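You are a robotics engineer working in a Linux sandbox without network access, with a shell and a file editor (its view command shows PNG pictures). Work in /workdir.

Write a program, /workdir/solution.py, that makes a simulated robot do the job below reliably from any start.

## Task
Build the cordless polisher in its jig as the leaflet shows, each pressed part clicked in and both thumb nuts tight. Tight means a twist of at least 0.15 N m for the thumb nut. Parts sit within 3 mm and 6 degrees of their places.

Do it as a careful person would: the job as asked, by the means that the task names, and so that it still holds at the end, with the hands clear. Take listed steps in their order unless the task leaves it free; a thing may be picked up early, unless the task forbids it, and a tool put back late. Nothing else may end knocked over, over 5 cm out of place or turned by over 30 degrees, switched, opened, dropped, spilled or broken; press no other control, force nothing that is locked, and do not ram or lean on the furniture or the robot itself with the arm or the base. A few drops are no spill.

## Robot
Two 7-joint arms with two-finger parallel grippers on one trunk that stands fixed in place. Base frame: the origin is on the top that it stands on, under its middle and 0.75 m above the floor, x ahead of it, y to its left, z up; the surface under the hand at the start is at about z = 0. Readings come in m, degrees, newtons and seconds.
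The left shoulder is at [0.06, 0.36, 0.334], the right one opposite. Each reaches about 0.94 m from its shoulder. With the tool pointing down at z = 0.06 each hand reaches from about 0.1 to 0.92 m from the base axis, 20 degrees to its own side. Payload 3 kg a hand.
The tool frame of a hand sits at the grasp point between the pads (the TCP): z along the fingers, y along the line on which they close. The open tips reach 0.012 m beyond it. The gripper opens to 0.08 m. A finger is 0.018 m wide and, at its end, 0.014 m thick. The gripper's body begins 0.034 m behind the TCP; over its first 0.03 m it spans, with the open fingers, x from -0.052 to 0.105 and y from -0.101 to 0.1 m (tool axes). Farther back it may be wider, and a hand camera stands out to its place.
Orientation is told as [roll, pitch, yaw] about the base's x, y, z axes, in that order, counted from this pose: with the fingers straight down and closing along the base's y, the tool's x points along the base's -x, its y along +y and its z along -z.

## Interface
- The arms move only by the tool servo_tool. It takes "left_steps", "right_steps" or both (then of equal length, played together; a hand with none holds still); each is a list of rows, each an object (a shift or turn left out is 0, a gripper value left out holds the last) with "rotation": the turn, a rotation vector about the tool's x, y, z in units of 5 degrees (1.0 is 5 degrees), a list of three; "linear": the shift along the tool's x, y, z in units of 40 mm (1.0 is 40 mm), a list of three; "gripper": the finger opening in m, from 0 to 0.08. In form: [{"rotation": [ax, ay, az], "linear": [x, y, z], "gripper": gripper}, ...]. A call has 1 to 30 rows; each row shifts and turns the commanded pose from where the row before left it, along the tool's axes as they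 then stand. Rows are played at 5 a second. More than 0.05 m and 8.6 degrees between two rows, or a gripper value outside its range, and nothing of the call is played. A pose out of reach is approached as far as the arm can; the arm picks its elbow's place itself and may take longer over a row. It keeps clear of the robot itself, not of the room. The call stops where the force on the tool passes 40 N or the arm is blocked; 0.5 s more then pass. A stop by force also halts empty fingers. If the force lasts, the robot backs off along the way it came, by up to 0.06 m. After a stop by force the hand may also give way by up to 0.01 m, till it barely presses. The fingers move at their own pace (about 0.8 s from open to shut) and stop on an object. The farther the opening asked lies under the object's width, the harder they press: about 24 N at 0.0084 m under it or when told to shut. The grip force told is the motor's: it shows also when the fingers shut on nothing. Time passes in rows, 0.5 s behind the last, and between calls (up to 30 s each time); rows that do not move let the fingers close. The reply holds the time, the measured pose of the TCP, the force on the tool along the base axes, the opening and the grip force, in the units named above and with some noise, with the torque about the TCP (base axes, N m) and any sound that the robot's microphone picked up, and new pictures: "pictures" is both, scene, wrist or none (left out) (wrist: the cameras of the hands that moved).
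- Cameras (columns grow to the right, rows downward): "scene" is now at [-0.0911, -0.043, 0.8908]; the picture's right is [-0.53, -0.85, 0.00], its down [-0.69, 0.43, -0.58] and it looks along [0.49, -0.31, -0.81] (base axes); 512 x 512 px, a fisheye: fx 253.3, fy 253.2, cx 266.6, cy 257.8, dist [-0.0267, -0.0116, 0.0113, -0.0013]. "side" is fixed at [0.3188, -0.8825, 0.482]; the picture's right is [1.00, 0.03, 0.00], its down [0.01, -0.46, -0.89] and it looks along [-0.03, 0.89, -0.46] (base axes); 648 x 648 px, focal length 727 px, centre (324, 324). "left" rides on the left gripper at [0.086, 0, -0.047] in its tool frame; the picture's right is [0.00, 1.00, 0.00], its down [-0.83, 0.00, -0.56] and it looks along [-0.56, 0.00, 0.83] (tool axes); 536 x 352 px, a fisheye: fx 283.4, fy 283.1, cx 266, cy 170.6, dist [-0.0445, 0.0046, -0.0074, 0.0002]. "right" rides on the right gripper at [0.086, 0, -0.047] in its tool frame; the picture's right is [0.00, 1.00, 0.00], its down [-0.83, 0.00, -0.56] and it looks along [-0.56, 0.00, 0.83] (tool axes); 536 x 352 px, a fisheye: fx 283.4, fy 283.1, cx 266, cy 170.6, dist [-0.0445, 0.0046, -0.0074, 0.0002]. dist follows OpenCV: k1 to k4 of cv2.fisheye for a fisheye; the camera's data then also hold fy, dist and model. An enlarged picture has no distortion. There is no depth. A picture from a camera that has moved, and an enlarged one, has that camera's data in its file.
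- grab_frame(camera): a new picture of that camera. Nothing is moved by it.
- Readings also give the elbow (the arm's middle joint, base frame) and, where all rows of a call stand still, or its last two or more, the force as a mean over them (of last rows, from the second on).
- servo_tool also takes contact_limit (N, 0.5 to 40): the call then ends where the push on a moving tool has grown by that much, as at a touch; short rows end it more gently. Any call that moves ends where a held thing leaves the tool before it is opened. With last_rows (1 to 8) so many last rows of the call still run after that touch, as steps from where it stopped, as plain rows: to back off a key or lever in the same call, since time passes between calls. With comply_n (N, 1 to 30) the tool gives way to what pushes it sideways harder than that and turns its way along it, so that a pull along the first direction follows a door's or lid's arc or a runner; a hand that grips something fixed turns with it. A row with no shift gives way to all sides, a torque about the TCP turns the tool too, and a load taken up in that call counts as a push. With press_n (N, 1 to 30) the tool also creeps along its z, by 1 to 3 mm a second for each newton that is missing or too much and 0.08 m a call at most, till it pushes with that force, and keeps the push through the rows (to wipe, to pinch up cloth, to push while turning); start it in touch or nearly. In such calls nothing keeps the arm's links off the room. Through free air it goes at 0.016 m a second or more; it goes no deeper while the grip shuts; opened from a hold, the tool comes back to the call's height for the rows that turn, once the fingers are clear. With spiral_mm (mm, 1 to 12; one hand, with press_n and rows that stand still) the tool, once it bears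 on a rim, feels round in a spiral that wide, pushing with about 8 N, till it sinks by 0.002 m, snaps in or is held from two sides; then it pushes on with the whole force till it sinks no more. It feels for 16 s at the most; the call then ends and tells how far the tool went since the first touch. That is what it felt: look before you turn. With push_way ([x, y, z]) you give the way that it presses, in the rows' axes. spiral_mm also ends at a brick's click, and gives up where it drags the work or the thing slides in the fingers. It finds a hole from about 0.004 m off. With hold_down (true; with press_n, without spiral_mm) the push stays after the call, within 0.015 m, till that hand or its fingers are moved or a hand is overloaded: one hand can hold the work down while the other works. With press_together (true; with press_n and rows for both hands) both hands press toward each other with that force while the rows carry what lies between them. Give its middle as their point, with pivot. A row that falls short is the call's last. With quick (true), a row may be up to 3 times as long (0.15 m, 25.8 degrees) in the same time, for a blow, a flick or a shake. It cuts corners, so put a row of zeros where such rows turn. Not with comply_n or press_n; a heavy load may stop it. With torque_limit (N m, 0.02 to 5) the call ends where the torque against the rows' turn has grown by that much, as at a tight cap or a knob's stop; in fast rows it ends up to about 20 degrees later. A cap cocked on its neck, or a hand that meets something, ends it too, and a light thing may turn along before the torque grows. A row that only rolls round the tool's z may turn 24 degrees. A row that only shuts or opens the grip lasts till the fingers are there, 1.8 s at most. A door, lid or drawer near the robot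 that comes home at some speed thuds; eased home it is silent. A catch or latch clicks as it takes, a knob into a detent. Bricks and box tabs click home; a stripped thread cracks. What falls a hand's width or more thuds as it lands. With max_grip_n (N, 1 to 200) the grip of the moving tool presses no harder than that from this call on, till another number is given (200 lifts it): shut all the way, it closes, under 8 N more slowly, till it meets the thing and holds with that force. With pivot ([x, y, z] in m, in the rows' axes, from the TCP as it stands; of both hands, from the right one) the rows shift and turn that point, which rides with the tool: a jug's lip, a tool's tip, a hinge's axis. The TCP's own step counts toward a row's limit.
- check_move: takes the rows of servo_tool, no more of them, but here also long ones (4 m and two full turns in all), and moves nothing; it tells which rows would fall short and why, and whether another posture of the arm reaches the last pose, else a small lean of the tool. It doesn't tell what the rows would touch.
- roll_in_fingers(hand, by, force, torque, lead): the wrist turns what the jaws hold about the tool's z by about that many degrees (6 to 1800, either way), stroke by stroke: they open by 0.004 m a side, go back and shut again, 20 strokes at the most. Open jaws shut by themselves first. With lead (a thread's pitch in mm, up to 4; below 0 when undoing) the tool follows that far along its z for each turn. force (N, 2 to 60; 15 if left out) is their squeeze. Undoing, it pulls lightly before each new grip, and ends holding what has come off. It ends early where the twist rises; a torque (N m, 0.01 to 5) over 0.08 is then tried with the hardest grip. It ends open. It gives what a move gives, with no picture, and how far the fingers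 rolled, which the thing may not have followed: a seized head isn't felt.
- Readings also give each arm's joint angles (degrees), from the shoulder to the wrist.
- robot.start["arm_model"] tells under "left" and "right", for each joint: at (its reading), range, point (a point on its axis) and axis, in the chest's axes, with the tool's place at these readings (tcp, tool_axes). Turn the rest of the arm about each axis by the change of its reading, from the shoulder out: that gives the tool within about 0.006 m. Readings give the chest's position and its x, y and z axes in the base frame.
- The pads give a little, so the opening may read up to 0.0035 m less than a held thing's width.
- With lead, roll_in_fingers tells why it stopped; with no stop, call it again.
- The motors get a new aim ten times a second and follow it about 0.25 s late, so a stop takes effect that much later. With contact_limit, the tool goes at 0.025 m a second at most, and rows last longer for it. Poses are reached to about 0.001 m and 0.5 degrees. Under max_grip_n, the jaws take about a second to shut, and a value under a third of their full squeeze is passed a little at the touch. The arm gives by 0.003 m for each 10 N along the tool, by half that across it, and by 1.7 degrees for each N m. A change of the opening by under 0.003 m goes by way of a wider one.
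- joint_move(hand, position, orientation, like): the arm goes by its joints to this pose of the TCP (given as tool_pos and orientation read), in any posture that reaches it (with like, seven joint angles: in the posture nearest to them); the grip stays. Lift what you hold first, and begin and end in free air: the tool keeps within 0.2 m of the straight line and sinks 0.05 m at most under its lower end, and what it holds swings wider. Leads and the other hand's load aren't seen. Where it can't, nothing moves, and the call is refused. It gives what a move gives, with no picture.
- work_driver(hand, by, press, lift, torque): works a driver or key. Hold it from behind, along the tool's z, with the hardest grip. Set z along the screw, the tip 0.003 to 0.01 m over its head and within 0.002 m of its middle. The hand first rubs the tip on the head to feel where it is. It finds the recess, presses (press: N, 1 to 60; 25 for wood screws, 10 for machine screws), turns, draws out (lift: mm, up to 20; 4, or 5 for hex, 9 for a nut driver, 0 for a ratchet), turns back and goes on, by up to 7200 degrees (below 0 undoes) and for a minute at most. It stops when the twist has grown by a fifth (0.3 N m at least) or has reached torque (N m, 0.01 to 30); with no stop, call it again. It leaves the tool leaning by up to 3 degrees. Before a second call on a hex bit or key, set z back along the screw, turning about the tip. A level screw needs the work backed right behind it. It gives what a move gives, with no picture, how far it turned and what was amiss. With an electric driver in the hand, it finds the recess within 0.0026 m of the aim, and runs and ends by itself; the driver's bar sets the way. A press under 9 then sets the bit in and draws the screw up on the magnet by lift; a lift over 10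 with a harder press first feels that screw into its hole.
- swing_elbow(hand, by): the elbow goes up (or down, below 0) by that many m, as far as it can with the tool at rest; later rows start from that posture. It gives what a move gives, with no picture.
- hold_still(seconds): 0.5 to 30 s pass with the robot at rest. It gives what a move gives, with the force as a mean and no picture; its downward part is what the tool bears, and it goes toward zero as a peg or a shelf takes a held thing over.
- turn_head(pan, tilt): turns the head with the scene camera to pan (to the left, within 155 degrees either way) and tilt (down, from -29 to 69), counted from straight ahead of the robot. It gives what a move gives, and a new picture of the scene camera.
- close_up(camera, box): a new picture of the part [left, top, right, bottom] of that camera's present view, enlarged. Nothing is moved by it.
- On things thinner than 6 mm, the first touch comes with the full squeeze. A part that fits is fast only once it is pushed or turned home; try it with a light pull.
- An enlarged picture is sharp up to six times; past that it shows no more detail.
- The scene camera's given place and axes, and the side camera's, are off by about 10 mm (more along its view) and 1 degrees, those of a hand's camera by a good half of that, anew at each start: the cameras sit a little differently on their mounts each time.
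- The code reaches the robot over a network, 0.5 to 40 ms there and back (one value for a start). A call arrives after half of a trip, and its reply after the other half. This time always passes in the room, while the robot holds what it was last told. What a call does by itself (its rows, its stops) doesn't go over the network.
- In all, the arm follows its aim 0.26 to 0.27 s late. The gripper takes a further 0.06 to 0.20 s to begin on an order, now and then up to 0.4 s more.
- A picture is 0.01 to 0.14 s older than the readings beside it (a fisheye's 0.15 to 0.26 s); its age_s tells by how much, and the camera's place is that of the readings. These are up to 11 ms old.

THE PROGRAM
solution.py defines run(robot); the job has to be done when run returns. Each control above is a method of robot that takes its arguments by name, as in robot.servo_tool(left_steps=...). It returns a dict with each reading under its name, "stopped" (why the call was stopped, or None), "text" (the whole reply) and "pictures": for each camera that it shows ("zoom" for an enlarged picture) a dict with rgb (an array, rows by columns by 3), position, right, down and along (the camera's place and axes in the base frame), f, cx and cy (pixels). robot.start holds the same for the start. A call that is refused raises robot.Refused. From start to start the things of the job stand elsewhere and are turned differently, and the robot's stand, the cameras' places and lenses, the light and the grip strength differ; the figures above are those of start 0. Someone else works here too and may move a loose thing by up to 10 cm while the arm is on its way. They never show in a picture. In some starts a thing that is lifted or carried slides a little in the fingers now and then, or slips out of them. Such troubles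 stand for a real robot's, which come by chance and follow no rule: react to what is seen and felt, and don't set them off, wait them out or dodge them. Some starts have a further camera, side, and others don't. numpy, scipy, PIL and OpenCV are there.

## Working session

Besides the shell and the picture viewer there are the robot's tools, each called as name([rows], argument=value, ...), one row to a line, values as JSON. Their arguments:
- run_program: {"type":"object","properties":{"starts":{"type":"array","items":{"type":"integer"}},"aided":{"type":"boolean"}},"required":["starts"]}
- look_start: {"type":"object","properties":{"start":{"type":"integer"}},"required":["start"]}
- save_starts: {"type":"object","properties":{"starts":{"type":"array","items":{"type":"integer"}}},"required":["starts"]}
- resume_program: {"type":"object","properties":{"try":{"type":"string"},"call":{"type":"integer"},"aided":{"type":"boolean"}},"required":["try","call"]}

Start 0 reads:
t: 0.0
left_tool_pos: [0.4563, 0.2707, 0.3511]
left_orientation: [0.0, 0.0, 0.0]
left_force: [-0.1, -1.0, -0.1]
left_moment: [0.01, 0.01, 0.01]
left_finger_gap: 0.0799
left_gripper_force: 0.0
left_joint angles: [7.6, -25.8, 4.6, 142.0, 2.2, 63.7, 10.8]
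left_elbow: [-0.0026, 0.3657, 0.6541]
right_tool_pos: [0.5527, -0.0888, 0.2693]
right_orientation: [0.0, 0.0, 0.0]
right_force: [0.0, -0.3, 0.5]
right_moment: [0.0, -0.01, 0.01]
right_finger_gap: 0.0802
right_gripper_force: 0.0
right_joint angles: [24.4, 6.4, 4.6, 120.2, -0.6, 53.4, 29.3]
right_elbow: [0.1678, -0.3068, 0.6388]
chest position: [-0.0, 0.0001, 0.334]
chest axes: [[1.0, -0.0002, 0.0], [0.0002, 1.0, 0.0], [0.0, 0.0, 1.0]]
head pan, tilt: [-31.9, 54.6]
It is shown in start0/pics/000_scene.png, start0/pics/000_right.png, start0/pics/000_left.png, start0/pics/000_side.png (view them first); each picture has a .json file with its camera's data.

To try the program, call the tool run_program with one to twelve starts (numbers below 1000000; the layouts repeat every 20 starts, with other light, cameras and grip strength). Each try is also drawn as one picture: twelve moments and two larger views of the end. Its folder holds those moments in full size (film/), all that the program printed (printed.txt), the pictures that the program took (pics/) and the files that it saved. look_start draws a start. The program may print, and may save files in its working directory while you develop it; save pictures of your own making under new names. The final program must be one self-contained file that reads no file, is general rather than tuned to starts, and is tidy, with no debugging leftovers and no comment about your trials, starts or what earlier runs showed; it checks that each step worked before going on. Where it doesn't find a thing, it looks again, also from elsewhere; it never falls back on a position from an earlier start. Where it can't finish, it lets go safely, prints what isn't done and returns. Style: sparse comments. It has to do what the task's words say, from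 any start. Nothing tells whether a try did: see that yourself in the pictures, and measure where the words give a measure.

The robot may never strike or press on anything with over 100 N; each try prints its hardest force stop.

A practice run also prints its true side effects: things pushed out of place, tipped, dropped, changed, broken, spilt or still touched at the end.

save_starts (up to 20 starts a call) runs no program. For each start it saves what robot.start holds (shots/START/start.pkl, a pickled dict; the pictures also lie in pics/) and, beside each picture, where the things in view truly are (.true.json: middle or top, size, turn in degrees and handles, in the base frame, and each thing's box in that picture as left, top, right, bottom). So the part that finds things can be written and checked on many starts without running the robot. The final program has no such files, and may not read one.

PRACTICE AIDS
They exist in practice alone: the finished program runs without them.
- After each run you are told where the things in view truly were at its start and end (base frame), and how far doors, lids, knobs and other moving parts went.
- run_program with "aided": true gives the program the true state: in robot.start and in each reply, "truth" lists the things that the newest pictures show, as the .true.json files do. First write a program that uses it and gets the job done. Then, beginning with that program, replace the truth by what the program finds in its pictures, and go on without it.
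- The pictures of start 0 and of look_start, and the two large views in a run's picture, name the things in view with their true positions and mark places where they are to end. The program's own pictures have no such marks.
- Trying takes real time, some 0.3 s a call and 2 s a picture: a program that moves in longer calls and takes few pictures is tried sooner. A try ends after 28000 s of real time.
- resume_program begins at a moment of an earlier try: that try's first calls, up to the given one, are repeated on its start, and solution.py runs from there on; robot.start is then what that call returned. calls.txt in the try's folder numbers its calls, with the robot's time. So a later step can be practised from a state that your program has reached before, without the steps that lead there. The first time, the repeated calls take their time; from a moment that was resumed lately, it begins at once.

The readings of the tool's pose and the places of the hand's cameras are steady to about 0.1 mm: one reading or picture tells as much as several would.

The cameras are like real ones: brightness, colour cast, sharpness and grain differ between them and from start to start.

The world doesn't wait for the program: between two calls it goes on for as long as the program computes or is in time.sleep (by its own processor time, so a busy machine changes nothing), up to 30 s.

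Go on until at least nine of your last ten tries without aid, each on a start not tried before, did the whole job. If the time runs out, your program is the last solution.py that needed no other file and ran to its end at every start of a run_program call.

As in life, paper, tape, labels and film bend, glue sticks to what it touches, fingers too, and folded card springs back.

```bash
cd /workdir; ls -laR . | head -50; nproc; free -g; python3 -c "import cv2, numpy, scipy; print(cv2.__version__, numpy.__version__, scipy.__version__)"; pip list 2>/dev/null
```

```text
.:
total 16
drwxr-xr-x  4 agent agent 4096 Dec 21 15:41 .
drwxr-xr-x 22 root  root  4096 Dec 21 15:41 ..
drwxr-xr-x  2 agent agent 4096 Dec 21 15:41 pics
drwxr-xr-x  3 agent agent 4096 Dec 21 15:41 start0

./pics:
total 8
drwxr-xr-x 2 agent agent 4096 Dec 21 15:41 .
drwxr-xr-x 4 agent agent 4096 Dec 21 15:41 ..

./start0:
total 12
drwxr-xr-x 3 agent agent 4096 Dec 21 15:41 .
drwxr-xr-x 4 agent agent 4096 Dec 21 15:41 ..
drwxr-xr-x 2 agent agent 4096 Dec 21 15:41 pics

./start0/pics:
total 1484
drwxr-xr-x 2 agent agent   4096 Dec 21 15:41 .
drwxr-xr-x 3 agent agent   4096 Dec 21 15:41 ..
-rw-r--r-- 1 agent agent    272 Jan  1  1970 000_left.json
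-rw-r--r-- 1 agent agent 271174 Jan  1  1970 000_left.png
-rw-r--r-- 1 agent agent    274 Jan  1  1970 000_right.json
-rw-r--r-- 1 agent agent 250560 Jan  1  1970 000_right.png
-rw-r--r-- 1 agent agent    276 Jan  1  1970 000_scene.json
-rw-r--r-- 1 agent agent 347078 Jan  1  1970 000_scene.png
-rw-r--r-- 1 agent agent    197 Jan  1  1970 000_side.json
-rw-r--r-- 1 agent agent 617645 Jan  1  1970 000_side.png
2
               total        used        free      shared  buff/cache   available
Mem:               3           0           3           0           0           3
Swap:              0           0           0
4.12.0 2.3.5 1.16.1
```

View /workdir/start0/pics/000_scene.png

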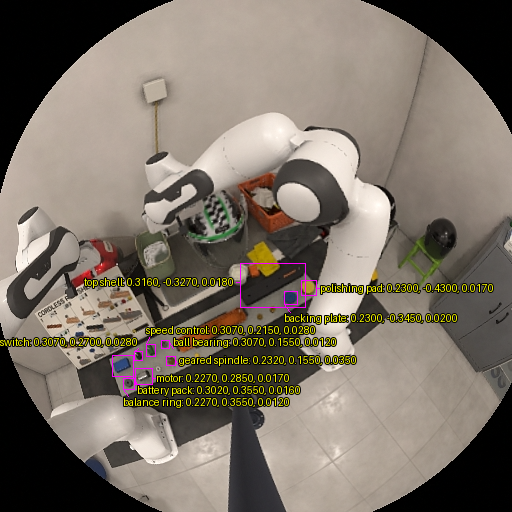

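View /workdir/start0/pics/000_right.png

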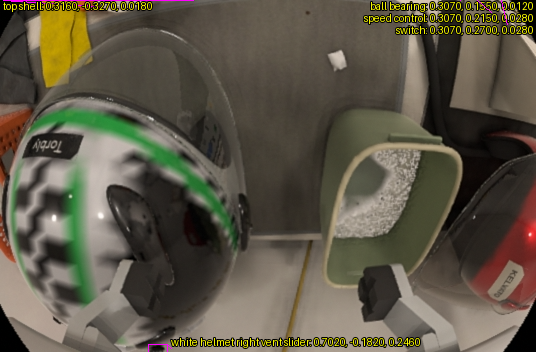

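View /workdir/start0/pics/000_left.png

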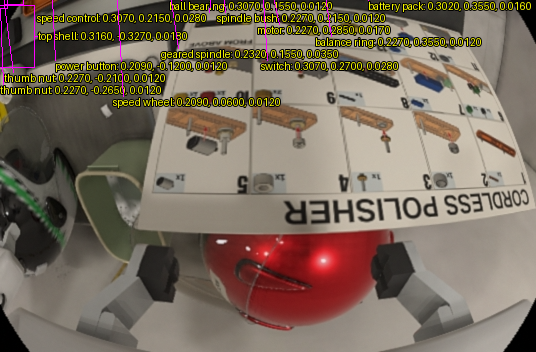

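View /workdir/start0/pics/000_side.png

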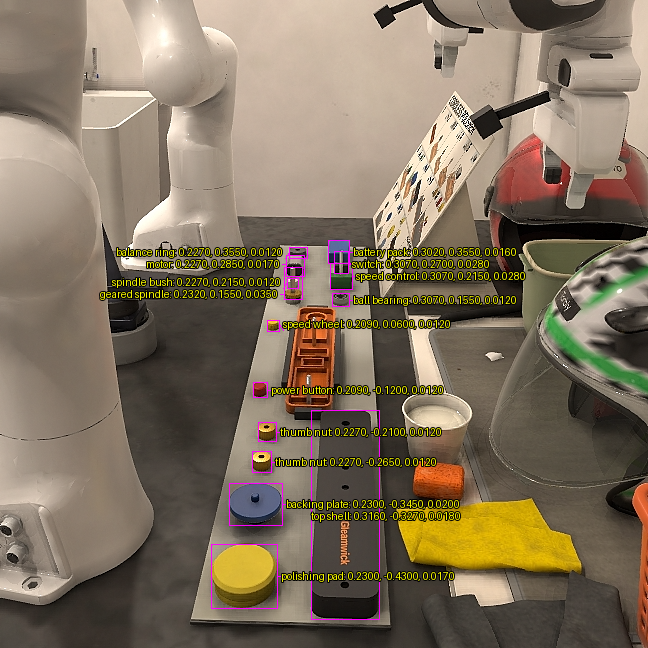

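save_starts(starts=[0,1,2,3,4,5,6,7,8,9,10,11,12,13,14,15,16,17,18,19])

```text
shots/0: start.pkl, pics/000_scene.true.json, pics/000_right.true.json, pics/000_left.true.json, pics/000_side.true.json
shots/1: start.pkl, pics/000_scene.true.json, pics/000_right.true.json, pics/000_left.true.json, pics/000_side.true.json
shots/2: start.pkl, pics/000_scene.true.json, pics/000_right.true.json, pics/000_left.true.json, pics/000_side.true.json
shots/3: start.pkl, pics/000_scene.true.json, pics/000_right.true.json, pics/000_left.true.json, pics/000_side.true.json
shots/4: start.pkl, pics/000_scene.true.json, pics/000_right.true.json, pics/000_left.true.json, pics/000_side.true.json
shots/5: start.pkl, pics/000_scene.true.json, pics/000_right.true.json, pics/000_left.true.json, pics/000_side.true.json
shots/6: start.pkl, pics/000_scene.true.json, pics/000_right.true.json, pics/000_left.true.json, pics/000_side.true.json
shots/7: start.pkl, pics/000_scene.true.json, pics/000_right.true.json, pics/000_left.true.json, pics/000_side.true.json
shots/8: start.pkl, pics/000_scene.true.json, pics/000_right.true.json, pics/000_left.true.json, pics/000_side.true.json
shots/9: start.pkl, pics/000_scene.true.json, pics/000_right.true.json, pics/000_left.true.json, pics/000_side.true.json
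shots/10: start.pkl, pics/000_scene.true.json, pics/000_right.true.json, pics/000_left.true.json, pics/000_side.true.json
shots/11: start.pkl, pics/000_scene.true.json, pics/000_right.true.json, pics/000_left.true.json, pics/000_side.true.json
shots/12: start.pkl, pics/000_scene.true.json, pics/000_right.true.json, pics/000_left.true.json, pics/000_side.true.json
shots/13: start.pkl, pics/000_scene.true.json, pics/000_right.true.json, pics/000_left.true.json, pics/000_side.true.json
shots/14: start.pkl, pics/000_scene.true.json, pics/000_right.true.json, pics/000_left.true.json, pics/000_side.true.json
shots/15: start.pkl, pics/000_scene.true.json, pics/000_right.true.json, pics/000_left.true.json, pics/000_side.true.json
shots/16: start.pkl, pics/000_scene.true.json, pics/000_right.true.json, pics/000_left.true.json, pics/000_side.true.json
shots/17: start.pkl, pics/000_scene.true.json, pics/000_right.true.json, pics/000_left.true.json, pics/000_side.true.json
shots/18: start.pkl, pics/000_scene.true.json, pics/000_right.true.json, pics/000_left.true.json, pics/000_side.true.json
shots/19: start.pkl, pics/000_scene.true.json, pics/000_right.true.json, pics/000_left.true.json, pics/000_side.true.json
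```

```bash
cd /workdir; cat start0/pics/*.json; ls -R shots | head -40
```

```text
{"position": [0.3694, 0.2706, 0.3988], "right": [0.0003, 1.0, -0.0008], "down": [0.8262, 0.0002, 0.5633], "along": [0.5633, -0.0008, -0.8262], "f": 283.4, "cx": 266.0, "cy": 170.6, "fy": 283.1, "dist": [-0.0445, 0.0046, -0.0074, 0.0002], "model": "fisheye", "age_s": 0.23}{"position": [0.4662, -0.0889, 0.3168], "right": [0.0005, 1.0, -0.0008], "down": [0.8261, 0.0001, 0.5634], "along": [0.5634, -0.0009, -0.8261], "f": 283.4, "cx": 266.0, "cy": 170.6, "fy": 283.1, "dist": [-0.0445, 0.0046, -0.0074, 0.0002], "model": "fisheye", "age_s": 0.189}{"position": [-0.0911, -0.043, 0.8908], "right": [-0.5289, -0.8487, 0.0], "down": [-0.6917, 0.431, -0.5794], "along": [0.4918, -0.3065, -0.815], "f": 253.3, "cx": 266.6, "cy": 257.8, "fy": 253.2, "dist": [-0.0267, -0.0116, 0.0113, -0.0013], "model": "fisheye", "age_s": 0.177}{"position": [0.3188, -0.8825, 0.482], "right": [0.9996, 0.0289, 0.0], "down": [0.0132, -0.4573, -0.8892], "along": [-0.0257, 0.8888, -0.4575], "f": 726.9, "cx": 324.0, "cy": 324.0, "age_s": 0.111}shots:
0
1
10
11
12
13
14
15
16
17
18
19
2
3
4
5
6
7
8
9

shots/0:
pics
start.pkl

shots/0/pics:
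000_left.json
000_left.png
000_left.true.json
000_right.json
000_right.png
000_right.true.json
000_scene.json
000_scene.png
000_scene.true.json
000_side.json
000_side.png
000_side.true.json
```

```bash
cd /workdir; cat shots/0/pics/000_side.true.json; echo; cat shots/0/pics/000_scene.true.json | head -c 3000; python3 -c "
import pickle
s=pickle.load(open('shots/0/start.pkl','rb'))
for k,v in s.items():
    if k=='pictures':
        for c,p in v.items(): print(c,{a:(b if a!='rgb' else b.shape) for a,b in p.items()})
    else: print(k,':',v)
"
```

```text
{"time_s": 0.0, "things": [{"name": "ball bearing", "centre": [0.307, 0.155, 0.012], "size": [0.026, 0.026, 0.011], "yaw": -90.0, "tilt": 0, "foot_top_z": [0.006, 0.017], "box": [332, 293, 349, 306]}, {"name": "spindle bush", "centre": [0.227, 0.215, 0.012], "size": [0.018, 0.018, 0.012], "yaw": -90.0, "tilt": 0, "foot_top_z": [0.006, 0.018], "box": [287, 278, 298, 288]}, {"name": "motor", "centre": [0.227, 0.285, 0.017], "size": [0.054, 0.028, 0.022], "yaw": -90.0, "tilt": 0, "foot_top_z": [0.006, 0.028], "box": [286, 255, 304, 276]}, {"name": "battery pack", "centre": [0.302, 0.355, 0.016], "size": [0.068, 0.038, 0.02], "yaw": -90.0, "tilt": 0, "foot_top_z": [0.006, 0.026], "box": [328, 240, 349, 263]}, {"name": "top shell", "centre": [0.316, -0.327, 0.018], "size": [0.274, 0.056, 0.024], "yaw": -90.0, "tilt": 0, "foot_top_z": [0.006, 0.03], "box": [311, 410, 379, 619]}, {"name": "balance ring", "centre": [0.227, 0.355, 0.012], "size": [0.032, 0.032, 0.012], "yaw": -90.0, "tilt": 0, "foot_top_z": [0.006, 0.018], "box": [289, 247, 307, 258]}, {"name": "geared spindle", "centre": [0.232, 0.155, 0.035], "size": [0.027, 0.027, 0.058], "yaw": -90.0, "tilt": 0, "foot_top_z": [0.006, 0.064], "box": [284, 267, 302, 299]}, {"name":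 "speed control", "centre": [0.307, 0.215, 0.028], "size": [0.018, 0.036, 0.043], "yaw": -90.0, "tilt": 0, "foot_top_z": [0.006, 0.049], "box": [330, 263, 352, 289]}, {"name": "switch", "centre": [0.307, 0.27, 0.028], "size": [0.016, 0.024, 0.043], "yaw": -90.0, "tilt": 0, "foot_top_z": [0.006, 0.049], "box": [334, 251, 348, 273]}, {"name": "thumb nut", "centre": [0.227, -0.21, 0.012], "size": [0.02, 0.02, 0.012], "yaw": -90.0, "tilt": 0, "foot_top_z": [0.006, 0.018], "box": [258, 422, 276, 441]}, {"name": "thumb nut", "centre": [0.227, -0.265, 0.012], "size": [0.02, 0.02, 0.012], "yaw": -90.0, "tilt": 0, "foot_top_z": [0.006, 0.018], "box": [252, 451, 271, 472]}, {"name": "speed wheel", "centre": [0.209, 0.06, 0.012], "size": [0.016, 0.016, 0.011], "yaw": -90.0, "tilt": 0, "foot_top_z": [0.006, 0.017], "box": [267, 320, 279, 331]}, {"name": "power button", "centre": [0.209, -0.12, 0.012], "size": [0.017, 0.017, 0.012], "yaw": -90.0, "tilt": 0, "foot_top_z": [0.006, 0.018], "box": [253, 382, 267, 397]}, {"name": "backing plate", "centre": [0.23, -0.345, 0.02], "size": [0.05, 0.05, 0.027], "yaw": -90.0, "tilt": 0, "foot_top_z": [0.006, 0.033], "box": [229, 483, 282, 525]}, {"name": "polishing pad", "centre": [0.23, -0.43, 0.017], "size": [0.056, 0.056, 0.022], "yaw": -90.0, "tilt": 0, "foot_top_z": [0.006, 0.028], "box": [211, 544, 277, 608]}, {"name": "white helmet right vent slider", "centre": [0.702, -0.182, 0.246], "handles": [[0.702, -0.182, 0.246]], "moves": "slides", "axis": [-0.52, -0.65, 0.55], "now": -0.0, "shut_open": [0.0, 0.009]}]}
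{"time_s": 0.0, "things": [{"name": "ball bearing", "centre": [0.307, 0.155, 0.012], "size": [0.026, 0.026, 0.011], "yaw": -90.0, "tilt": 0, "foot_top_z": [0.006, 0.017], "box": [161, 340, 169, 348]}, {"name": "spindle bush", "centre": [0.227, 0.215, 0.012], "size": [0.018, 0.018, 0.012], "yaw": -90.0, "tilt": 0, "foot_top_z": [0.006, 0.018]}, {"name": "motor", "centre": [0.227, 0.285, 0.017], "size": [0.054, 0.028, 0.022], "yaw": -90.0, "tilt": 0, "foot_top_z": [0.006, 0.028], "box": [135, 368, 152, 384]}, {"name": "battery pack", "centre": [0.302, 0.355, 0.016], "size": [0.068, 0.038, 0.02], "yaw": -90.0, "tilt": 0, "foot_top_z": [0.006, 0.026], "box": [112, 355, 133, 376]}, {"name": "top shell", "centre": [0.316, -0.327, 0.018], "size": [0.274, 0.056, 0.024], "yaw": -90.0, "tilt": 0, "foot_top_z": [0.006, 0.03], "box": [240, 263, 305, 307]}, {"name": "balance ring", "centre": [0.227, 0.355, 0.012], "size": [0.032, 0.032, 0.012], "yaw": -90.0, "tilt": 0, "foot_top_z": [0.006, 0.018], "box": [123, 378, 134, 389]}, {"name": "geared spindle", "centre": [0.232, 0.155, 0.035], "size": [0.027, 0.027, 0.058], "yaw": -90.0, "tilt": 0, "foot_top_z": [0.006, 0.064], "box": [166, 356, 175, 365]}, {"name": "speed control", "centre": [0.307, 0.215, 0.028], "size": [0.018, 0.036, 0.043], "yaw": -90.0, "tilt": 0, "foot_top_z": [0.006, 0.049], "box": [146, 344, 155, 356]}, {"name": "switch", "centre": [0.307, 0.27, 0.028], "size": [0.016, 0.024, 0.043], "yaw": -90.0, "tilt": 0, "foot_top_z": [0.006, 0.049], "box": [134, 351, 142, 360]}, {"name": "thumb nut", "centre": [0.227, -0.21, 0.012], "size": [0.02, 0.02, 0.012], "yaw": -90.0, "tilt": 0, "foot_top_z": [0.006, 0.018]}, {"name": "thumb nut", "centre": [0.227, -0.265, 0.012], "size": [0.02, 0.02, 0.012], "yaw": -90.0, "tilt": 0, "foot_top_z":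 [0.006, 0.018]}, {"name": "speed wheel", "centre": [0.209, 0.06, 0.012], "size": [0.016, 0.016, 0.011], "yaw": -90.0, "tilt": 0, "foot_top_z": [0.006, 0.017]}, {"name": "power button", "centre": [0.209, -0.12, 0.012], "size": [0.017, 0.017, 0.012], "yaw": -90.0, "tilt": 0, "foot_top_z": [0.006, 0.018]}, {"name": "backing plate", "centre": [0.23, -0.345, 0.02], "size": [0.05, 0.05, 0.027], "yaw": -90.0, "tilt": 0, "foot_top_z": [0.006, 0.033], "box": [284, 291, 297, 304]}, {"name": "polishing pad", "centre": [0.23, -0.43, 0.017], "size": [0.056, 0.056, 0.022], "yaw": -90.0, "tilt": 0, "foot_top_z": [0.006, 0.028], "box": [301, 280, 316, 295]}, {"name": "white helmet right vent slider", "centre": [0.702, -0.182, 0.246], "handles": [[0.702, -0.182, 0.246]], "moves": "slides", "axis": [-0.52, -0.65, 0.55], "now": -0.0, "shut_open": [0.0, 0.009]}]}stopped : None
text : t: 0.0
left_tool_pos: [0.4563, 0.2707, 0.3511]
left_orientation: [0.0, 0.0, 0.0]
left_force: [-0.1, -1.0, -0.1]
left_moment: [0.01, 0.01, 0.01]
left_finger_gap: 0.0799
left_gripper_force: 0.0
left_joint angles: [7.6, -25.8, 4.6, 142.0, 2.2, 63.7, 10.8]
left_elbow: [-0.0026, 0.3657, 0.6541]
right_tool_pos: [0.5527, -0.0888, 0.2693]
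right_orientation: [0.0, 0.0, 0.0]
right_force: [0.0, -0.3, 0.5]
right_moment: [0.0, -0.01, 0.01]
right_finger_gap: 0.0802
right_gripper_force: 0.0
right_joint angles: [24.4, 6.4, 4.6, 120.2, -0.6, 53.4, 29.3]
right_elbow: [0.1678, -0.3068, 0.6388]
chest position: [-0.0, 0.0001, 0.334]
chest axes: [[1.0, -0.0002, 0.0], [0.0002, 1.0, 0.0], [0.0, 0.0, 1.0]]
head pan, tilt: [-31.9, 54.6]
t : 0.0
left_tool_pos : [0.4563, 0.2707, 0.3511]
left_orientation : [0.0, 0.0, 0.0]
left_force : [-0.1, -1.0, -0.1]
left_moment : [0.01, 0.01, 0.01]
left_finger_gap : 0.0799
left_gripper_force : 0.0
left_joint angles : [7.6, -25.8, 4.6, 142.0, 2.2, 63.7, 10.8]
left_elbow : [-0.0026, 0.3657, 0.6541]
right_tool_pos : [0.5527, -0.0888, 0.2693]
right_orientation : [0.0, 0.0, 0.0]
right_force : [0.0, -0.3, 0.5]
right_moment : [0.0, -0.01, 0.01]
right_finger_gap : 0.0802
right_gripper_force : 0.0
right_joint angles : [24.4, 6.4, 4.6, 120.2, -0.6, 53.4, 29.3]
right_elbow : [0.1678, -0.3068, 0.6388]
chest position : [-0.0, 0.0001, 0.334]
chest axes : [[1.0, -0.0002, 0.0], [0.0002, 1.0, 0.0], [0.0, 0.0, 1.0]]
head pan, tilt : [-31.9, 54.6]
scene {'position': array([-0.0911, -0.043 ,  0.8908]), 'right': array([-0.5289, -0.8487,  0.    ]), 'down': array([-0.6917,  0.431 , -0.5794]), 'along': array([ 0.4918, -0.3065, -0.815 ]), 'f': 253.3, 'cx': 266.6, 'cy': 257.8, 'fy': 253.2, 'dist': array([-0.0267, -0.0116,  0.0113, -0.0013]), 'model': 'fisheye', 'age_s': 0.177, 'rgb': (512, 512, 3)}
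right {'position': array([ 0.4662, -0.0889,  0.3168]), 'right': array([ 5.e-04,  1.e+00, -8.e-04]), 'down': array([8.261e-01, 1.000e-04, 5.634e-01]), 'along': array([ 0.5634, -0.0009, -0.8261]), 'f': 283.4, 'cx': 266.0, 'cy': 170.6, 'fy': 283.1, 'dist': array([-0.0445,  0.0046, -0.0074,  0.0002]), 'model': 'fisheye', 'age_s': 0.189, 'rgb': (352, 536, 3)}
left {'position': array([0.3694, 0.2706, 0.3988]), 'right': array([ 3.e-04,  1.e+00, -8.e-04]), 'down': array([8.262e-01, 2.000e-04, 5.633e-01]), 'along': array([ 5.633e-01, -8.000e-04, -8.262e-01]), 'f': 283.4, 'cx': 266.0, 'cy': 170.6, 'fy': 283.1, 'dist': array([-0.0445,  0.0046, -0.0074,  0.0002]), 'model': 'fisheye', 'age_s': 0.23, 'rgb': (352, 536, 3)}
side {'position': array([ 0.3188, -0.8825,  0.482 ]), 'right': array([0.9996, 0.0289, 0.    ]), 'down': array([ 0.0132, -0.4573, -0.8892]), 'along': array([-0.0257,  0.8888, -0.4575]), 'f': 726.9, 'cx': 324.0, 'cy': 324.0, 'age_s': 0.111, 'rgb': (648, 648, 3)}
arm_model : {'left': {'at': [7.64, -25.78, 4.62, 142.01, 2.24, 63.72, 10.79], 'range': [[-164.0, 164.0], [-99.0, 99.0], [-164.0, 164.0], [6.0, 174.0], [-164.0, 164.0], [-33.0, 179.0], [-209.0, 119.0]], 'point': [[0.06, 0.36, 0.0], [0.06, 0.36, 0.0], [-0.0762, 0.3783, 0.2846], [-0.0037, 0.3618, 0.3204], [0.3697, 0.2873, 0.2242], [0.3697, 0.2873, 0.2242], [0.4562, 0.2708, 0.1172]], 'axis': [[0.0, 0.0, -1.0], [0.1329, 0.9911, 0.0], [0.431, -0.0578, -0.9005], [0.2043, 0.9783, 0.035], [-0.8807, 0.1681, 0.4429], [0.1875, 0.9823, 0.0], [0.0001, 0.0, 1.0]], 'slides': [False, False, False, False, False, False, False], 'tcp': [0.4562, 0.2708, 0.0172], 'tool_axes': [[-1.0, 0.0002, 0.0001], [0.0002, 1.0, 0.0], [-0.0001, 0.0, -1.0]]}, 'right': {'at': [24.37, 6.39, 4.57, 120.21, -0.63, 53.42, 29.31], 'range': [[-164.0, 164.0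], [-99.0, 99.0], [-164.0, 164.0], [6.0, 174.0], [-164.0, 164.0], [-33.0, 179.0], [-209.0, 119.0]], 'point': [[0.06, -0.36, 0.0], [0.06, -0.36, 0.0], [0.092, -0.3455, 0.3141], [0.1638, -0.3058, 0.3049], [0.476, -0.1316, 0.1424], [0.476, -0.1316, 0.1424], [0.5528, -0.0886, 0.0354]], 'axis': [[0.0, 0.0, 1.0], [-0.4127, 0.9109, 0.0], [0.1013, 0.0459, 0.9938], [-0.4835, 0.8753, 0.0089], [0.7004, 0.3929, -0.5959], [-0.4893, 0.8721, 0.0], [0.0, 0.0, -1.0]], 'slides': [False, False, False, False, False, False, False], 'tcp': [0.5528, -0.0886, -0.0646], 'tool_axes': [[-1.0, 0.0003, 0.0], [0.0003, 1.0, 0.0], [0.0, 0.0, -1.0]]}}
```

```bash
cd /workdir; python3 -c "
import cv2, numpy as np
ims=[cv2.imread(f'shots/{i}/pics/000_scene.png') for i in range(20)]
for k in range(2):
    g=np.vstack([np.hstack(ims[k*10+r*4:k*10+r*4+4]+[np.zeros_like(ims[0])]*(0)) for r in range(2)])
    cv2.imwrite(f'/tmp/sc{k}.png',g)
"
```

```text
(no output)
```

View /tmp/sc0.png

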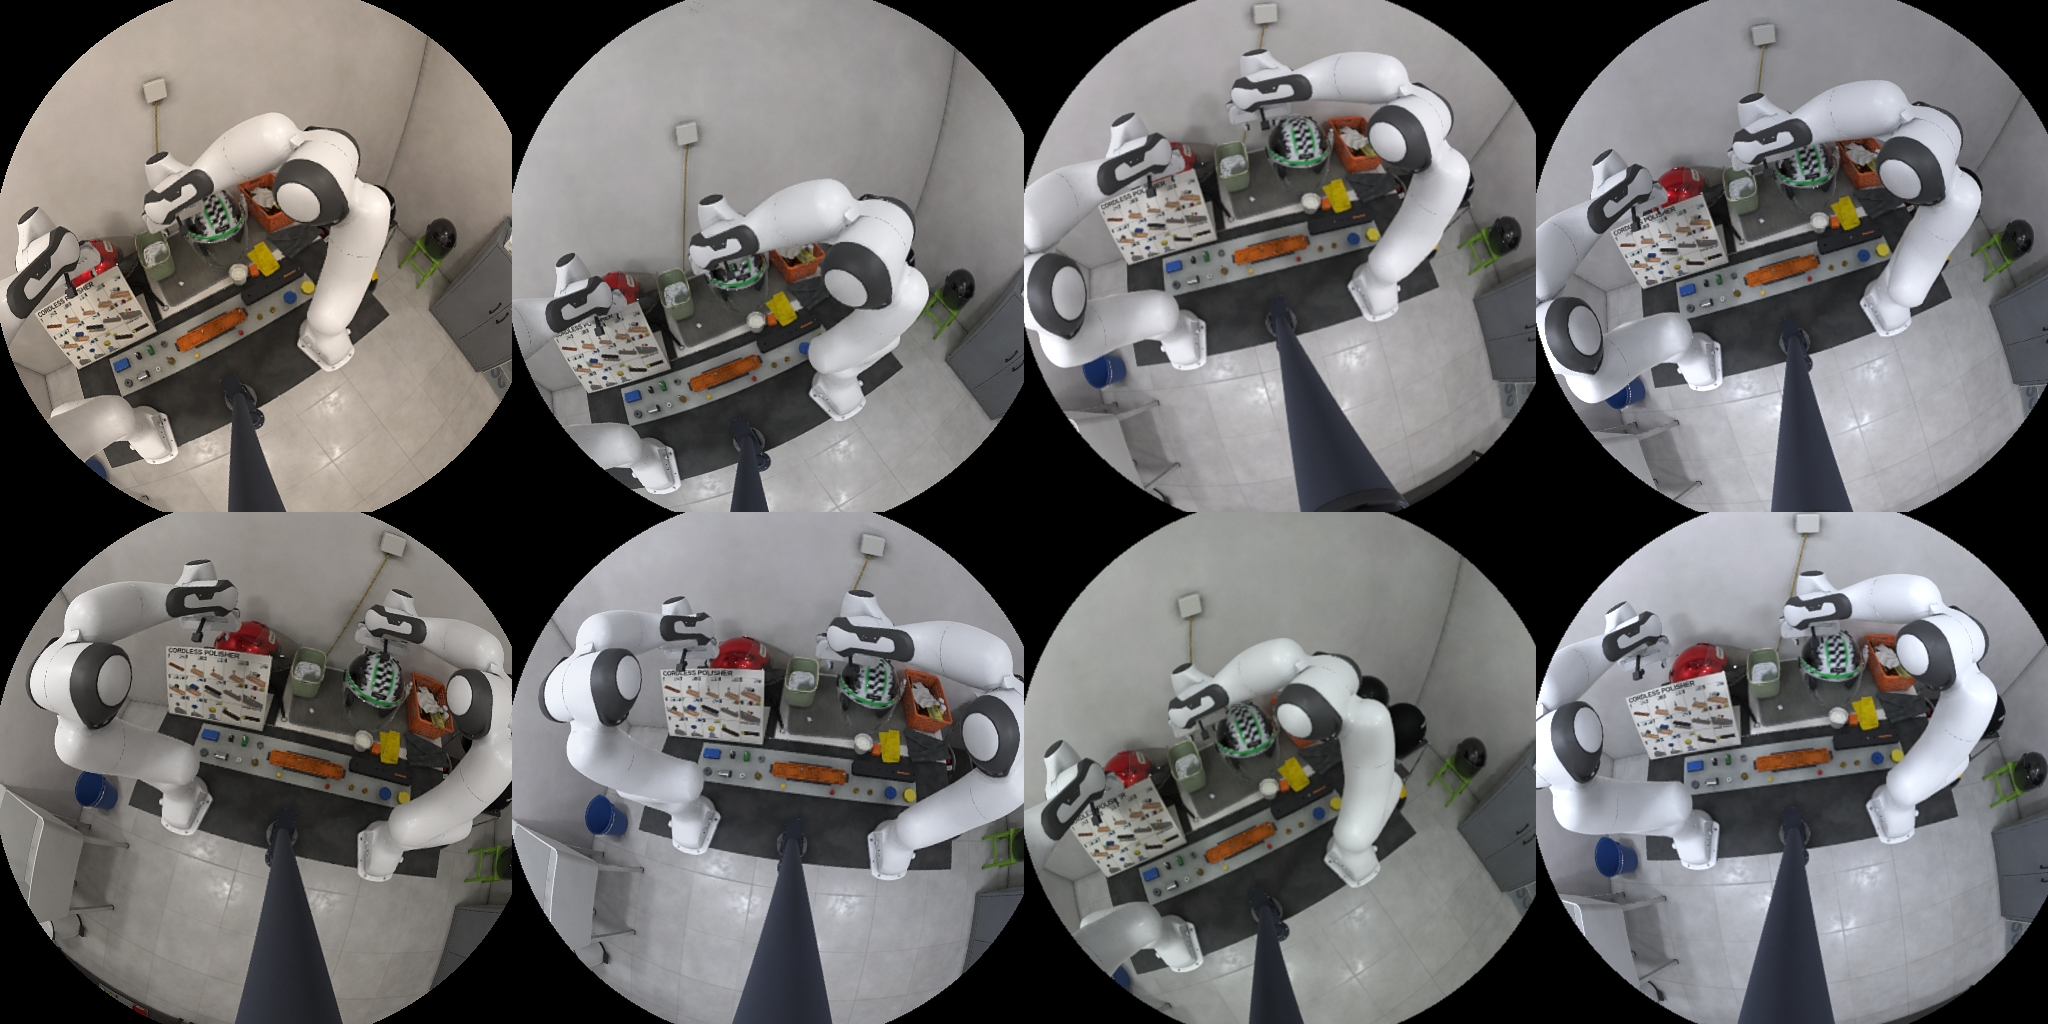

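```bash
cd /workdir; python3 -c "
import json,glob,pickle
for i in range(20):
    T={}
    for f in glob.glob(f'shots/{i}/pics/*.true.json'):
        for t in json.load(open(f))['things']:
            T[(t['name'],tuple(t.get('centre',[])))]=t
    s=pickle.load(open(f'shots/{i}/start.pkl','rb'))
    print('==',i,list(s['pictures']),s['left_tool_pos'],s['right_tool_pos'],s['head pan, tilt'],s['chest position'], s['left_orientation'],s['right_orientation'])
    if i<5:
      for k in sorted(T): t=T[k]; print('   ',t['name'],t.get('centre'),t.get('size'),t.get('yaw'))
"
```

```text
== 0 ['scene', 'right', 'left', 'side'] [0.4563, 0.2707, 0.3511] [0.5527, -0.0888, 0.2693] [-31.9, 54.6] [-0.0, 0.0001, 0.334] [0.0, 0.0, 0.0] [0.0, 0.0, 0.0]
    backing plate [0.23, -0.345, 0.02] [0.05, 0.05, 0.027] -90.0
    balance ring [0.227, 0.355, 0.012] [0.032, 0.032, 0.012] -90.0
    ball bearing [0.307, 0.155, 0.012] [0.026, 0.026, 0.011] -90.0
    battery pack [0.302, 0.355, 0.016] [0.068, 0.038, 0.02] -90.0
    geared spindle [0.232, 0.155, 0.035] [0.027, 0.027, 0.058] -90.0
    motor [0.227, 0.285, 0.017] [0.054, 0.028, 0.022] -90.0
    polishing pad [0.23, -0.43, 0.017] [0.056, 0.056, 0.022] -90.0
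    power button [0.209, -0.12, 0.012] [0.017, 0.017, 0.012] -90.0
    speed control [0.307, 0.215, 0.028] [0.018, 0.036, 0.043] -90.0
    speed wheel [0.209, 0.06, 0.012] [0.016, 0.016, 0.011] -90.0
    spindle bush [0.227, 0.215, 0.012] [0.018, 0.018, 0.012] -90.0
    switch [0.307, 0.27, 0.028] [0.016, 0.024, 0.043] -90.0
    thumb nut [0.227, -0.265, 0.012] [0.02, 0.02, 0.012] -90.0
    thumb nut [0.227, -0.21, 0.012] [0.02, 0.02, 0.012] -90.0
    top shell [0.316, -0.327, 0.018] [0.274, 0.056, 0.024] -90.0
    white helmet right vent slider [0.702, -0.182, 0.246] None None
== 1 ['scene', 'right', 'left', 'side'] [0.4801, 0.2879, 0.276] [0.5081, -0.1593, 0.2824] [-27.5, 44.2] [0.0001, -0.0, 0.3339] [0.0, 0.0, 0.0] [0.0, 0.0, 0.0]
    backing plate [0.23, -0.345, 0.02] [0.05, 0.05, 0.027] -90.0
    balance ring [0.227, 0.355, 0.012] [0.032, 0.032, 0.012] -90.0
    ball bearing [0.307, 0.155, 0.012] [0.026, 0.026, 0.011] -90.0
    battery pack [0.302, 0.355, 0.016] [0.068, 0.038, 0.02] -90.0
    geared spindle [0.232, 0.155, 0.035] [0.027, 0.027, 0.058] -90.0
    motor [0.227, 0.285, 0.017] [0.054, 0.028, 0.022] -90.0
    polishing pad [0.23, -0.43, 0.017] [0.056, 0.056, 0.022] -90.0
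    power button [0.209, -0.12, 0.012] [0.017, 0.017, 0.012] -90.0
    speed control [0.307, 0.215, 0.028] [0.018, 0.036, 0.043] -90.0
    speed wheel [0.209, 0.06, 0.012] [0.016, 0.016, 0.011] -90.0
    spindle bush [0.227, 0.215, 0.012] [0.018, 0.018, 0.012] -90.0
    switch [0.307, 0.27, 0.028] [0.016, 0.024, 0.043] -90.0
    thumb nut [0.227, -0.265, 0.012] [0.02, 0.02, 0.012] -90.0
    thumb nut [0.227, -0.21, 0.012] [0.02, 0.02, 0.012] -90.0
    top shell [0.316, -0.327, 0.018] [0.274, 0.056, 0.024] -90.0
    white helmet right vent slider [0.702, -0.182, 0.246] None None
== 2 ['scene', 'right', 'left', 'side'] [0.4739, 0.2747, 0.3009] [0.599, -0.0878, 0.327] [-14.1, 68.8] [-0.0002, 0.0, 0.3341] [0.0, 0.0, 0.0] [0.0, 0.0, 0.0]
    backing plate [0.23, -0.345, 0.02] [0.05, 0.05, 0.027] -90.0
    balance ring [0.227, 0.355, 0.012] [0.032, 0.032, 0.012] -90.0
    ball bearing [0.307, 0.155, 0.012] [0.026, 0.026, 0.011] -90.0
    battery pack [0.302, 0.355, 0.016] [0.068, 0.038, 0.02] -90.0
    geared spindle [0.232, 0.155, 0.035] [0.027, 0.027, 0.058] -90.0
    motor [0.227, 0.285, 0.017] [0.054, 0.028, 0.022] -90.0
    polishing pad [0.23, -0.43, 0.017] [0.056, 0.056, 0.022] -90.0
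    power button [0.209, -0.12, 0.012] [0.017, 0.017, 0.012] -90.0
    speed control [0.307, 0.215, 0.028] [0.018, 0.036, 0.043] -90.0
    speed wheel [0.209, 0.06, 0.012] [0.016, 0.016, 0.011] -90.0
    spindle bush [0.227, 0.215, 0.012] [0.018, 0.018, 0.012] -90.0
    switch [0.307, 0.27, 0.028] [0.016, 0.024, 0.043] -90.0
    thumb nut [0.227, -0.265, 0.012] [0.02, 0.02, 0.012] -90.0
    thumb nut [0.227, -0.21, 0.012] [0.02, 0.02, 0.012] -90.0
    top shell [0.316, -0.327, 0.018] [0.274, 0.056, 0.024] -90.0
    white helmet right vent slider [0.702, -0.182, 0.246] None None
== 3 ['scene', 'right', 'left', 'side'] [0.4644, 0.3522, 0.3254] [0.5329, -0.0647, 0.2886] [-17.4, 64.3] [0.0, -0.0, 0.334] [0.0, 0.0, 0.0] [0.0, 0.0, 0.0]
    backing plate [0.23, -0.345, 0.02] [0.05, 0.05, 0.027] -90.0
    balance ring [0.227, 0.355, 0.012] [0.032, 0.032, 0.012] -90.0
    ball bearing [0.307, 0.155, 0.012] [0.026, 0.026, 0.011] -90.0
    battery pack [0.302, 0.355, 0.016] [0.068, 0.038, 0.02] -90.0
    geared spindle [0.232, 0.155, 0.035] [0.027, 0.027, 0.058] -90.0
    motor [0.227, 0.285, 0.017] [0.054, 0.028, 0.022] -90.0
    polishing pad [0.23, -0.43, 0.017] [0.056, 0.056, 0.022] -90.0
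    power button [0.209, -0.12, 0.012] [0.017, 0.017, 0.012] -90.0
    speed control [0.307, 0.215, 0.028] [0.018, 0.036, 0.043] -90.0
    speed wheel [0.209, 0.06, 0.012] [0.016, 0.016, 0.011] -90.0
    spindle bush [0.227, 0.215, 0.012] [0.018, 0.018, 0.012] -90.0
    switch [0.307, 0.27, 0.028] [0.016, 0.024, 0.043] -90.0
    thumb nut [0.227, -0.265, 0.012] [0.02, 0.02, 0.012] -90.0
    thumb nut [0.227, -0.21, 0.012] [0.02, 0.02, 0.012] -90.0
    top shell [0.316, -0.327, 0.018] [0.274, 0.056, 0.024] -90.0
    white helmet right vent slider [0.702, -0.182, 0.246] None None
== 4 ['scene', 'right', 'left', 'side'] [0.5083, 0.3644, 0.3435] [0.6615, -0.2006, 0.2795] [14.2, 68.8] [-0.0001, -0.0002, 0.334] [0.0, 0.0, 0.0] [0.0, 0.0, 0.0]
    backing plate [0.23, -0.345, 0.02] [0.05, 0.05, 0.027] -90.0
    balance ring [0.227, 0.355, 0.012] [0.032, 0.032, 0.012] -90.0
    ball bearing [0.307, 0.155, 0.012] [0.026, 0.026, 0.011] -90.0
    battery pack [0.302, 0.355, 0.016] [0.068, 0.038, 0.02] -90.0
    geared spindle [0.232, 0.155, 0.035] [0.027, 0.027, 0.058] -90.0
    motor [0.227, 0.285, 0.017] [0.054, 0.028, 0.022] -90.0
    polishing pad [0.23, -0.43, 0.017] [0.056, 0.056, 0.022] -90.0
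    power button [0.209, -0.12, 0.012] [0.017, 0.017, 0.012] -90.0
    speed control [0.307, 0.215, 0.028] [0.018, 0.036, 0.043] -90.0
    speed wheel [0.209, 0.06, 0.012] [0.016, 0.016, 0.011] -90.0
    spindle bush [0.227, 0.215, 0.012] [0.018, 0.018, 0.012] -90.0
    switch [0.307, 0.27, 0.028] [0.016, 0.024, 0.043] -90.0
    thumb nut [0.227, -0.265, 0.012] [0.02, 0.02, 0.012] -90.0
    thumb nut [0.227, -0.21, 0.012] [0.02, 0.02, 0.012] -90.0
    top shell [0.316, -0.327, 0.018] [0.274, 0.056, 0.024] -90.0
    white helmet right vent slider [0.702, -0.182, 0.246] None None
== 5 ['scene', 'right', 'left', 'side'] [0.5346, 0.4241, 0.2833] [0.5322, -0.1025, 0.3144] [8.5, 65.4] [-0.0001, -0.0, 0.3341] [0.0, 0.0, 0.0] [0.0, 0.0, 0.0]
== 6 ['scene', 'right', 'left', 'side'] [0.4416, 0.3252, 0.3223] [0.6224, -0.072, 0.2617] [-29.6, 53.2] [0.0001, 0.0001, 0.334] [0.0, 0.0, 0.0] [0.0, 0.0, 0.0]
== 7 ['scene', 'right', 'left', 'side'] [0.541, 0.412, 0.3515] [0.6147, -0.1417, 0.2747] [-8.3, 68.8] [-0.0002, 0.0002, 0.3341] [0.0, 0.0, 0.0] [0.0, 0.0, 0.0]
== 8 ['scene', 'right', 'left', 'side'] [0.4272, 0.3399, 0.3452] [0.6825, -0.1239, 0.3278] [-20.4, 66.0] [-0.0001, -0.0, 0.3341] [0.0, 0.0, 0.0] [0.0, 0.0, 0.0]
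== 9 ['scene', 'right', 'left', 'side'] [0.4549, 0.3143, 0.3436] [0.5702, -0.0708, 0.3493] [-9.2, 58.8] [0.0001, -0.0002, 0.3339] [0.0, 0.0, 0.0] [0.0, 0.0, 0.0]
== 10 ['scene', 'right', 'left', 'side'] [0.541, 0.3982, 0.2764] [0.5672, -0.0839, 0.3263] [-21.6, 68.8] [-0.0, -0.0001, 0.3341] [0.0, 0.0, 0.0] [0.0, 0.0, 0.0]
== 11 ['scene', 'right', 'left', 'side'] [0.5894, 0.3299, 0.349] [0.4675, -0.1294, 0.2625] [19.6, 68.8] [0.0001, 0.0001, 0.3341] [0.0, 0.0, 0.0] [0.0, 0.0, 0.0]
== 12 ['scene', 'right', 'left', 'side'] [0.4927, 0.3785, 0.3371] [0.5533, -0.0847, 0.2972] [-33.0, 68.8] [0.0001, -0.0, 0.3341] [0.0, 0.0, 0.0] [0.0, 0.0, 0.0]
== 13 ['scene', 'right', 'left', 'side'] [0.4665, 0.3096, 0.305] [0.6174, -0.1052, 0.279] [19.8, 66.1] [-0.0, -0.0001, 0.3339] [0.0, 0.0, 0.0] [0.0, 0.0, 0.0]
== 14 ['scene', 'right', 'left', 'side'] [0.5236, 0.394, 0.3268] [0.4725, -0.1103, 0.2465] [-16.4, 68.8] [0.0001, 0.0, 0.3338] [0.0, 0.0, 0.0] [0.0, 0.0, 0.0]
== 15 ['scene', 'right', 'left', 'side'] [0.4952, 0.2887, 0.288] [0.5465, -0.1212, 0.2925] [-30.1, 56.0] [-0.0, -0.0, 0.3341] [0.0, 0.0, 0.0] [0.0, 0.0, 0.0]
== 16 ['scene', 'right', 'left', 'side'] [0.5316, 0.3368, 0.3231] [0.5117, -0.1049, 0.2544] [3.9, 50.9] [-0.0001, -0.0001, 0.3339] [0.0, 0.0, 0.0] [0.0, 0.0, 0.0]
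== 17 ['scene', 'right', 'left', 'side'] [0.5589, 0.4136, 0.2859] [0.6652, -0.1576, 0.2918] [6.0, 58.6] [-0.0, -0.0001, 0.3339] [0.0, 0.0, 0.0] [0.0, 0.0, 0.0]
== 18 ['scene', 'right', 'left', 'side'] [0.5345, 0.4024, 0.3091] [0.6544, -0.1503, 0.3391] [-32.3, 61.1] [0.0001, -0.0001, 0.3339] [0.0, 0.0, 0.0] [0.0, 0.0, 0.0]
== 19 ['scene', 'right', 'left', 'side'] [0.6079, 0.3372, 0.2589] [0.6313, -0.0745, 0.3102] [24.4, 68.8] [0.0002, 0.0, 0.334] [0.0, 0.0, 0.0] [-0.1, -0.1, 0.0]
```

```bash
cd /workdir; python3 -c "
import json,glob,pickle,collections
A=collections.defaultdict(set)
for i in range(20):
    for f in glob.glob(f'shots/{i}/pics/*.true.json'):
        for t in json.load(open(f))['things']:
            A[t['name']].add((tuple(t.get('centre',[])),t.get('yaw'),tuple(t.get('size',[]))))
for k,v in A.items(): print(k,v)
for i in range(20):
    s=pickle.load(open(f'shots/{i}/start.pkl','rb'))
    print(i,[(c,p['rgb'].shape[:2],p['f'],p['cx'],p['cy']) for c,p in s['pictures'].items()], s['pictures']['scene']['position'], s['pictures']['side']['position'])
"
```

```text
ball bearing {((0.307, 0.155, 0.012), -90.0, (0.026, 0.026, 0.011))}
spindle bush {((0.227, 0.215, 0.012), -90.0, (0.018, 0.018, 0.012))}
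motor {((0.227, 0.285, 0.017), -90.0, (0.054, 0.028, 0.022))}
battery pack {((0.302, 0.355, 0.016), -90.0, (0.068, 0.038, 0.02))}
top shell {((0.316, -0.327, 0.018), -90.0, (0.274, 0.056, 0.024))}
balance ring {((0.227, 0.355, 0.012), -90.0, (0.032, 0.032, 0.012))}
geared spindle {((0.232, 0.155, 0.035), -90.0, (0.027, 0.027, 0.058))}
speed control {((0.307, 0.215, 0.028), -90.0, (0.018, 0.036, 0.043))}
switch {((0.307, 0.27, 0.028), -90.0, (0.016, 0.024, 0.043))}
thumb nut {((0.227, -0.265, 0.012), -90.0, (0.02, 0.02, 0.012)), ((0.227, -0.21, 0.012), -90.0, (0.02, 0.02, 0.012))}
speed wheel {((0.209, 0.06, 0.012), -90.0, (0.016, 0.016, 0.011))}
power button {((0.209, -0.12, 0.012), -90.0, (0.017, 0.017, 0.012))}
backing plate {((0.23, -0.345, 0.02), -90.0, (0.05, 0.05, 0.027))}
polishing pad {((0.23, -0.43, 0.017), -90.0, (0.056, 0.056, 0.022))}
white helmet right vent slider {((0.702, -0.182, 0.246), None, ())}
red helmet right vent slider {((0.643, 0.419, 0.207), None, ())}
0 [('scene', (512, 512), 253.3, 266.6, 257.8), ('right', (352, 536), 283.4, 266.0, 170.6), ('left', (352, 536), 283.4, 266.0, 170.6), ('side', (648, 648), 726.9, 324.0, 324.0)] [-0.0911 -0.043   0.8908] [ 0.3188 -0.8825  0.482 ]
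1 [('scene', (512, 512), 253.3, 266.6, 257.8), ('right', (352, 536), 283.4, 266.0, 170.6), ('left', (352, 536), 283.4, 266.0, 170.6), ('side', (648, 648), 816.5, 324.0, 324.0)] [-0.0777 -0.0428  0.9066] [ 0.6536 -0.8206  0.3846]
2 [('scene', (512, 512), 253.3, 266.6, 257.8), ('right', (352, 536), 283.4, 266.0, 170.6), ('left', (352, 536), 283.4, 266.0, 170.6), ('side', (648, 648), 793.9, 324.0, 324.0)] [-0.1004 -0.0149  0.8731] [ 0.1977 -0.9041  0.3719]
3 [('scene', (512, 512), 253.3, 266.6, 257.8), ('right', (352, 536), 283.4, 266.0, 170.6), ('left', (352, 536), 283.4, 266.0, 170.6), ('side', (648, 648), 789.6, 324.0, 324.0)] [-0.095  -0.0203  0.8782] [ 0.2961 -0.9094  0.393 ]
4 [('scene', (512, 512), 253.3, 266.6, 257.8), ('right', (352, 536), 283.4, 266.0, 170.6), ('left', (352, 536), 283.4, 266.0, 170.6), ('side', (648, 648), 652.8, 324.0, 324.0)] [-0.1005  0.0151  0.8731] [ 0.4793 -0.865   0.4752]
5 [('scene', (512, 512), 253.3, 266.6, 257.8), ('right', (352, 536), 283.4, 266.0, 170.6), ('left', (352, 536), 283.4, 266.0, 170.6), ('side', (648, 648), 736.0, 324.0, 324.0)] [-0.0942  0.0098  0.8769] [ 0.1959 -0.8816  0.4894]
6 [('scene', (512, 512), 253.3, 266.6, 257.8), ('right', (352, 536), 283.4, 266.0, 170.6), ('left', (352, 536), 283.4, 266.0, 170.6), ('side', (648, 648), 733.7, 324.0, 324.0)] [-0.0879 -0.041   0.8929] [ 0.4127 -0.8871  0.4287]
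7 [('scene', (512, 512), 253.3, 266.6, 257.8), ('right', (352, 536), 283.4, 266.0, 170.6), ('left', (352, 536), 283.4, 266.0, 170.6), ('side', (648, 648), 808.2, 324.0, 324.0)] [-0.0992 -0.0088  0.8731] [0.082  0.9433 0.3589]
8 [('scene', (512, 512), 253.3, 266.6, 257.8), ('right', (352, 536), 283.4, 266.0, 170.6), ('left', (352, 536), 283.4, 266.0, 170.6), ('side', (648, 648), 802.5, 324.0, 324.0)] [-0.0985 -0.0229  0.8762] [0.0885 0.9092 0.4592]
9 [('scene', (512, 512), 253.3, 266.6, 257.8), ('right', (352, 536), 283.4, 266.0, 170.6), ('left', (352, 536), 283.4, 266.0, 170.6), ('side', (648, 648), 694.3, 324.0, 324.0)] [-0.0851 -0.0122  0.8851] [ 0.543  -0.8136  0.5542]
10 [('scene', (512, 512), 253.3, 266.6, 257.8), ('right', (352, 536), 283.4, 266.0, 170.6), ('left', (352, 536), 283.4, 266.0, 170.6), ('side', (648, 648), 842.9, 324.0, 324.0)] [-0.1029 -0.0226  0.8731] [0.0731 0.93   0.4453]
11 [('scene', (512, 512), 253.3, 266.6, 257.8), ('right', (352, 536), 283.4, 266.0, 170.6), ('left', (352, 536), 283.4, 266.0, 170.6), ('side', (648, 648), 662.7, 324.0, 324.0)] [-0.1021  0.0205  0.8731] [ 0.3573 -0.8431  0.5721]
12 [('scene', (512, 512), 253.3, 266.6, 257.8), ('right', (352, 536), 283.4, 266.0, 170.6), ('left', (352, 536), 283.4, 266.0, 170.6), ('side', (648, 648), 729.6, 324.0, 324.0)] [-0.1085 -0.0334  0.8731] [ 0.4121 -0.8748  0.4734]
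13 [('scene', (512, 512), 253.3, 266.6, 257.8), ('right', (352, 536), 283.4, 266.0, 170.6), ('left', (352, 536), 283.4, 266.0, 170.6), ('side', (648, 648), 714.3, 324.0, 324.0)] [-0.0984  0.0221  0.8761] [ 0.4136 -0.8683  0.4904]
14 [('scene', (512, 512), 253.3, 266.6, 257.8), ('right', (352, 536), 283.4, 266.0, 170.6), ('left', (352, 536), 283.4, 266.0, 170.6), ('side', (648, 648), 821.0, 324.0, 324.0)] [-0.0982 -0.0182  0.8655] [0.1349 0.9397 0.4621]
15 [('scene', (512, 512), 253.3, 266.6, 257.8), ('right', (352, 536), 283.4, 266.0, 170.6), ('left', (352, 536), 283.4, 266.0, 170.6), ('side', (648, 648), 821.3, 324.0, 324.0)] [-0.0912 -0.0399  0.8888] [ 0.5071 -0.8866  0.3394]
16 [('scene', (512, 512), 253.3, 266.6, 257.8), ('right', (352, 536), 283.4, 266.0, 170.6), ('left', (352, 536), 283.4, 266.0, 170.6), ('side', (648, 648), 890.2, 324.0, 324.0)] [-0.0745  0.0059  0.8962] [0.066  0.9552 0.3651]
17 [('scene', (512, 512), 253.3, 266.6, 257.8), ('right', (352, 536), 283.4, 266.0, 170.6), ('left', (352, 536), 283.4, 266.0, 170.6), ('side', (648, 648), 772.1, 324.0, 324.0)] [-0.0842  0.008   0.8854] [ 0.0847 -0.8694  0.3988]
18 [('scene', (512, 512), 253.3, 266.6, 257.8), ('right', (352, 536), 283.4, 266.0, 170.6), ('left', (352, 536), 283.4, 266.0, 170.6), ('side', (648, 648), 829.4, 324.0, 324.0)] [-0.0985 -0.0388  0.8821] [0.093  0.9218 0.4356]
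19 [('scene', (512, 512), 253.3, 266.6, 257.8), ('right', (352, 536), 283.4, 266.0, 170.6), ('left', (352, 536), 283.4, 266.0, 170.6), ('side', (648, 648), 671.0, 324.0, 324.0)] [-0.1041  0.0254  0.8731] [ 0.4542 -0.837   0.5573]
```

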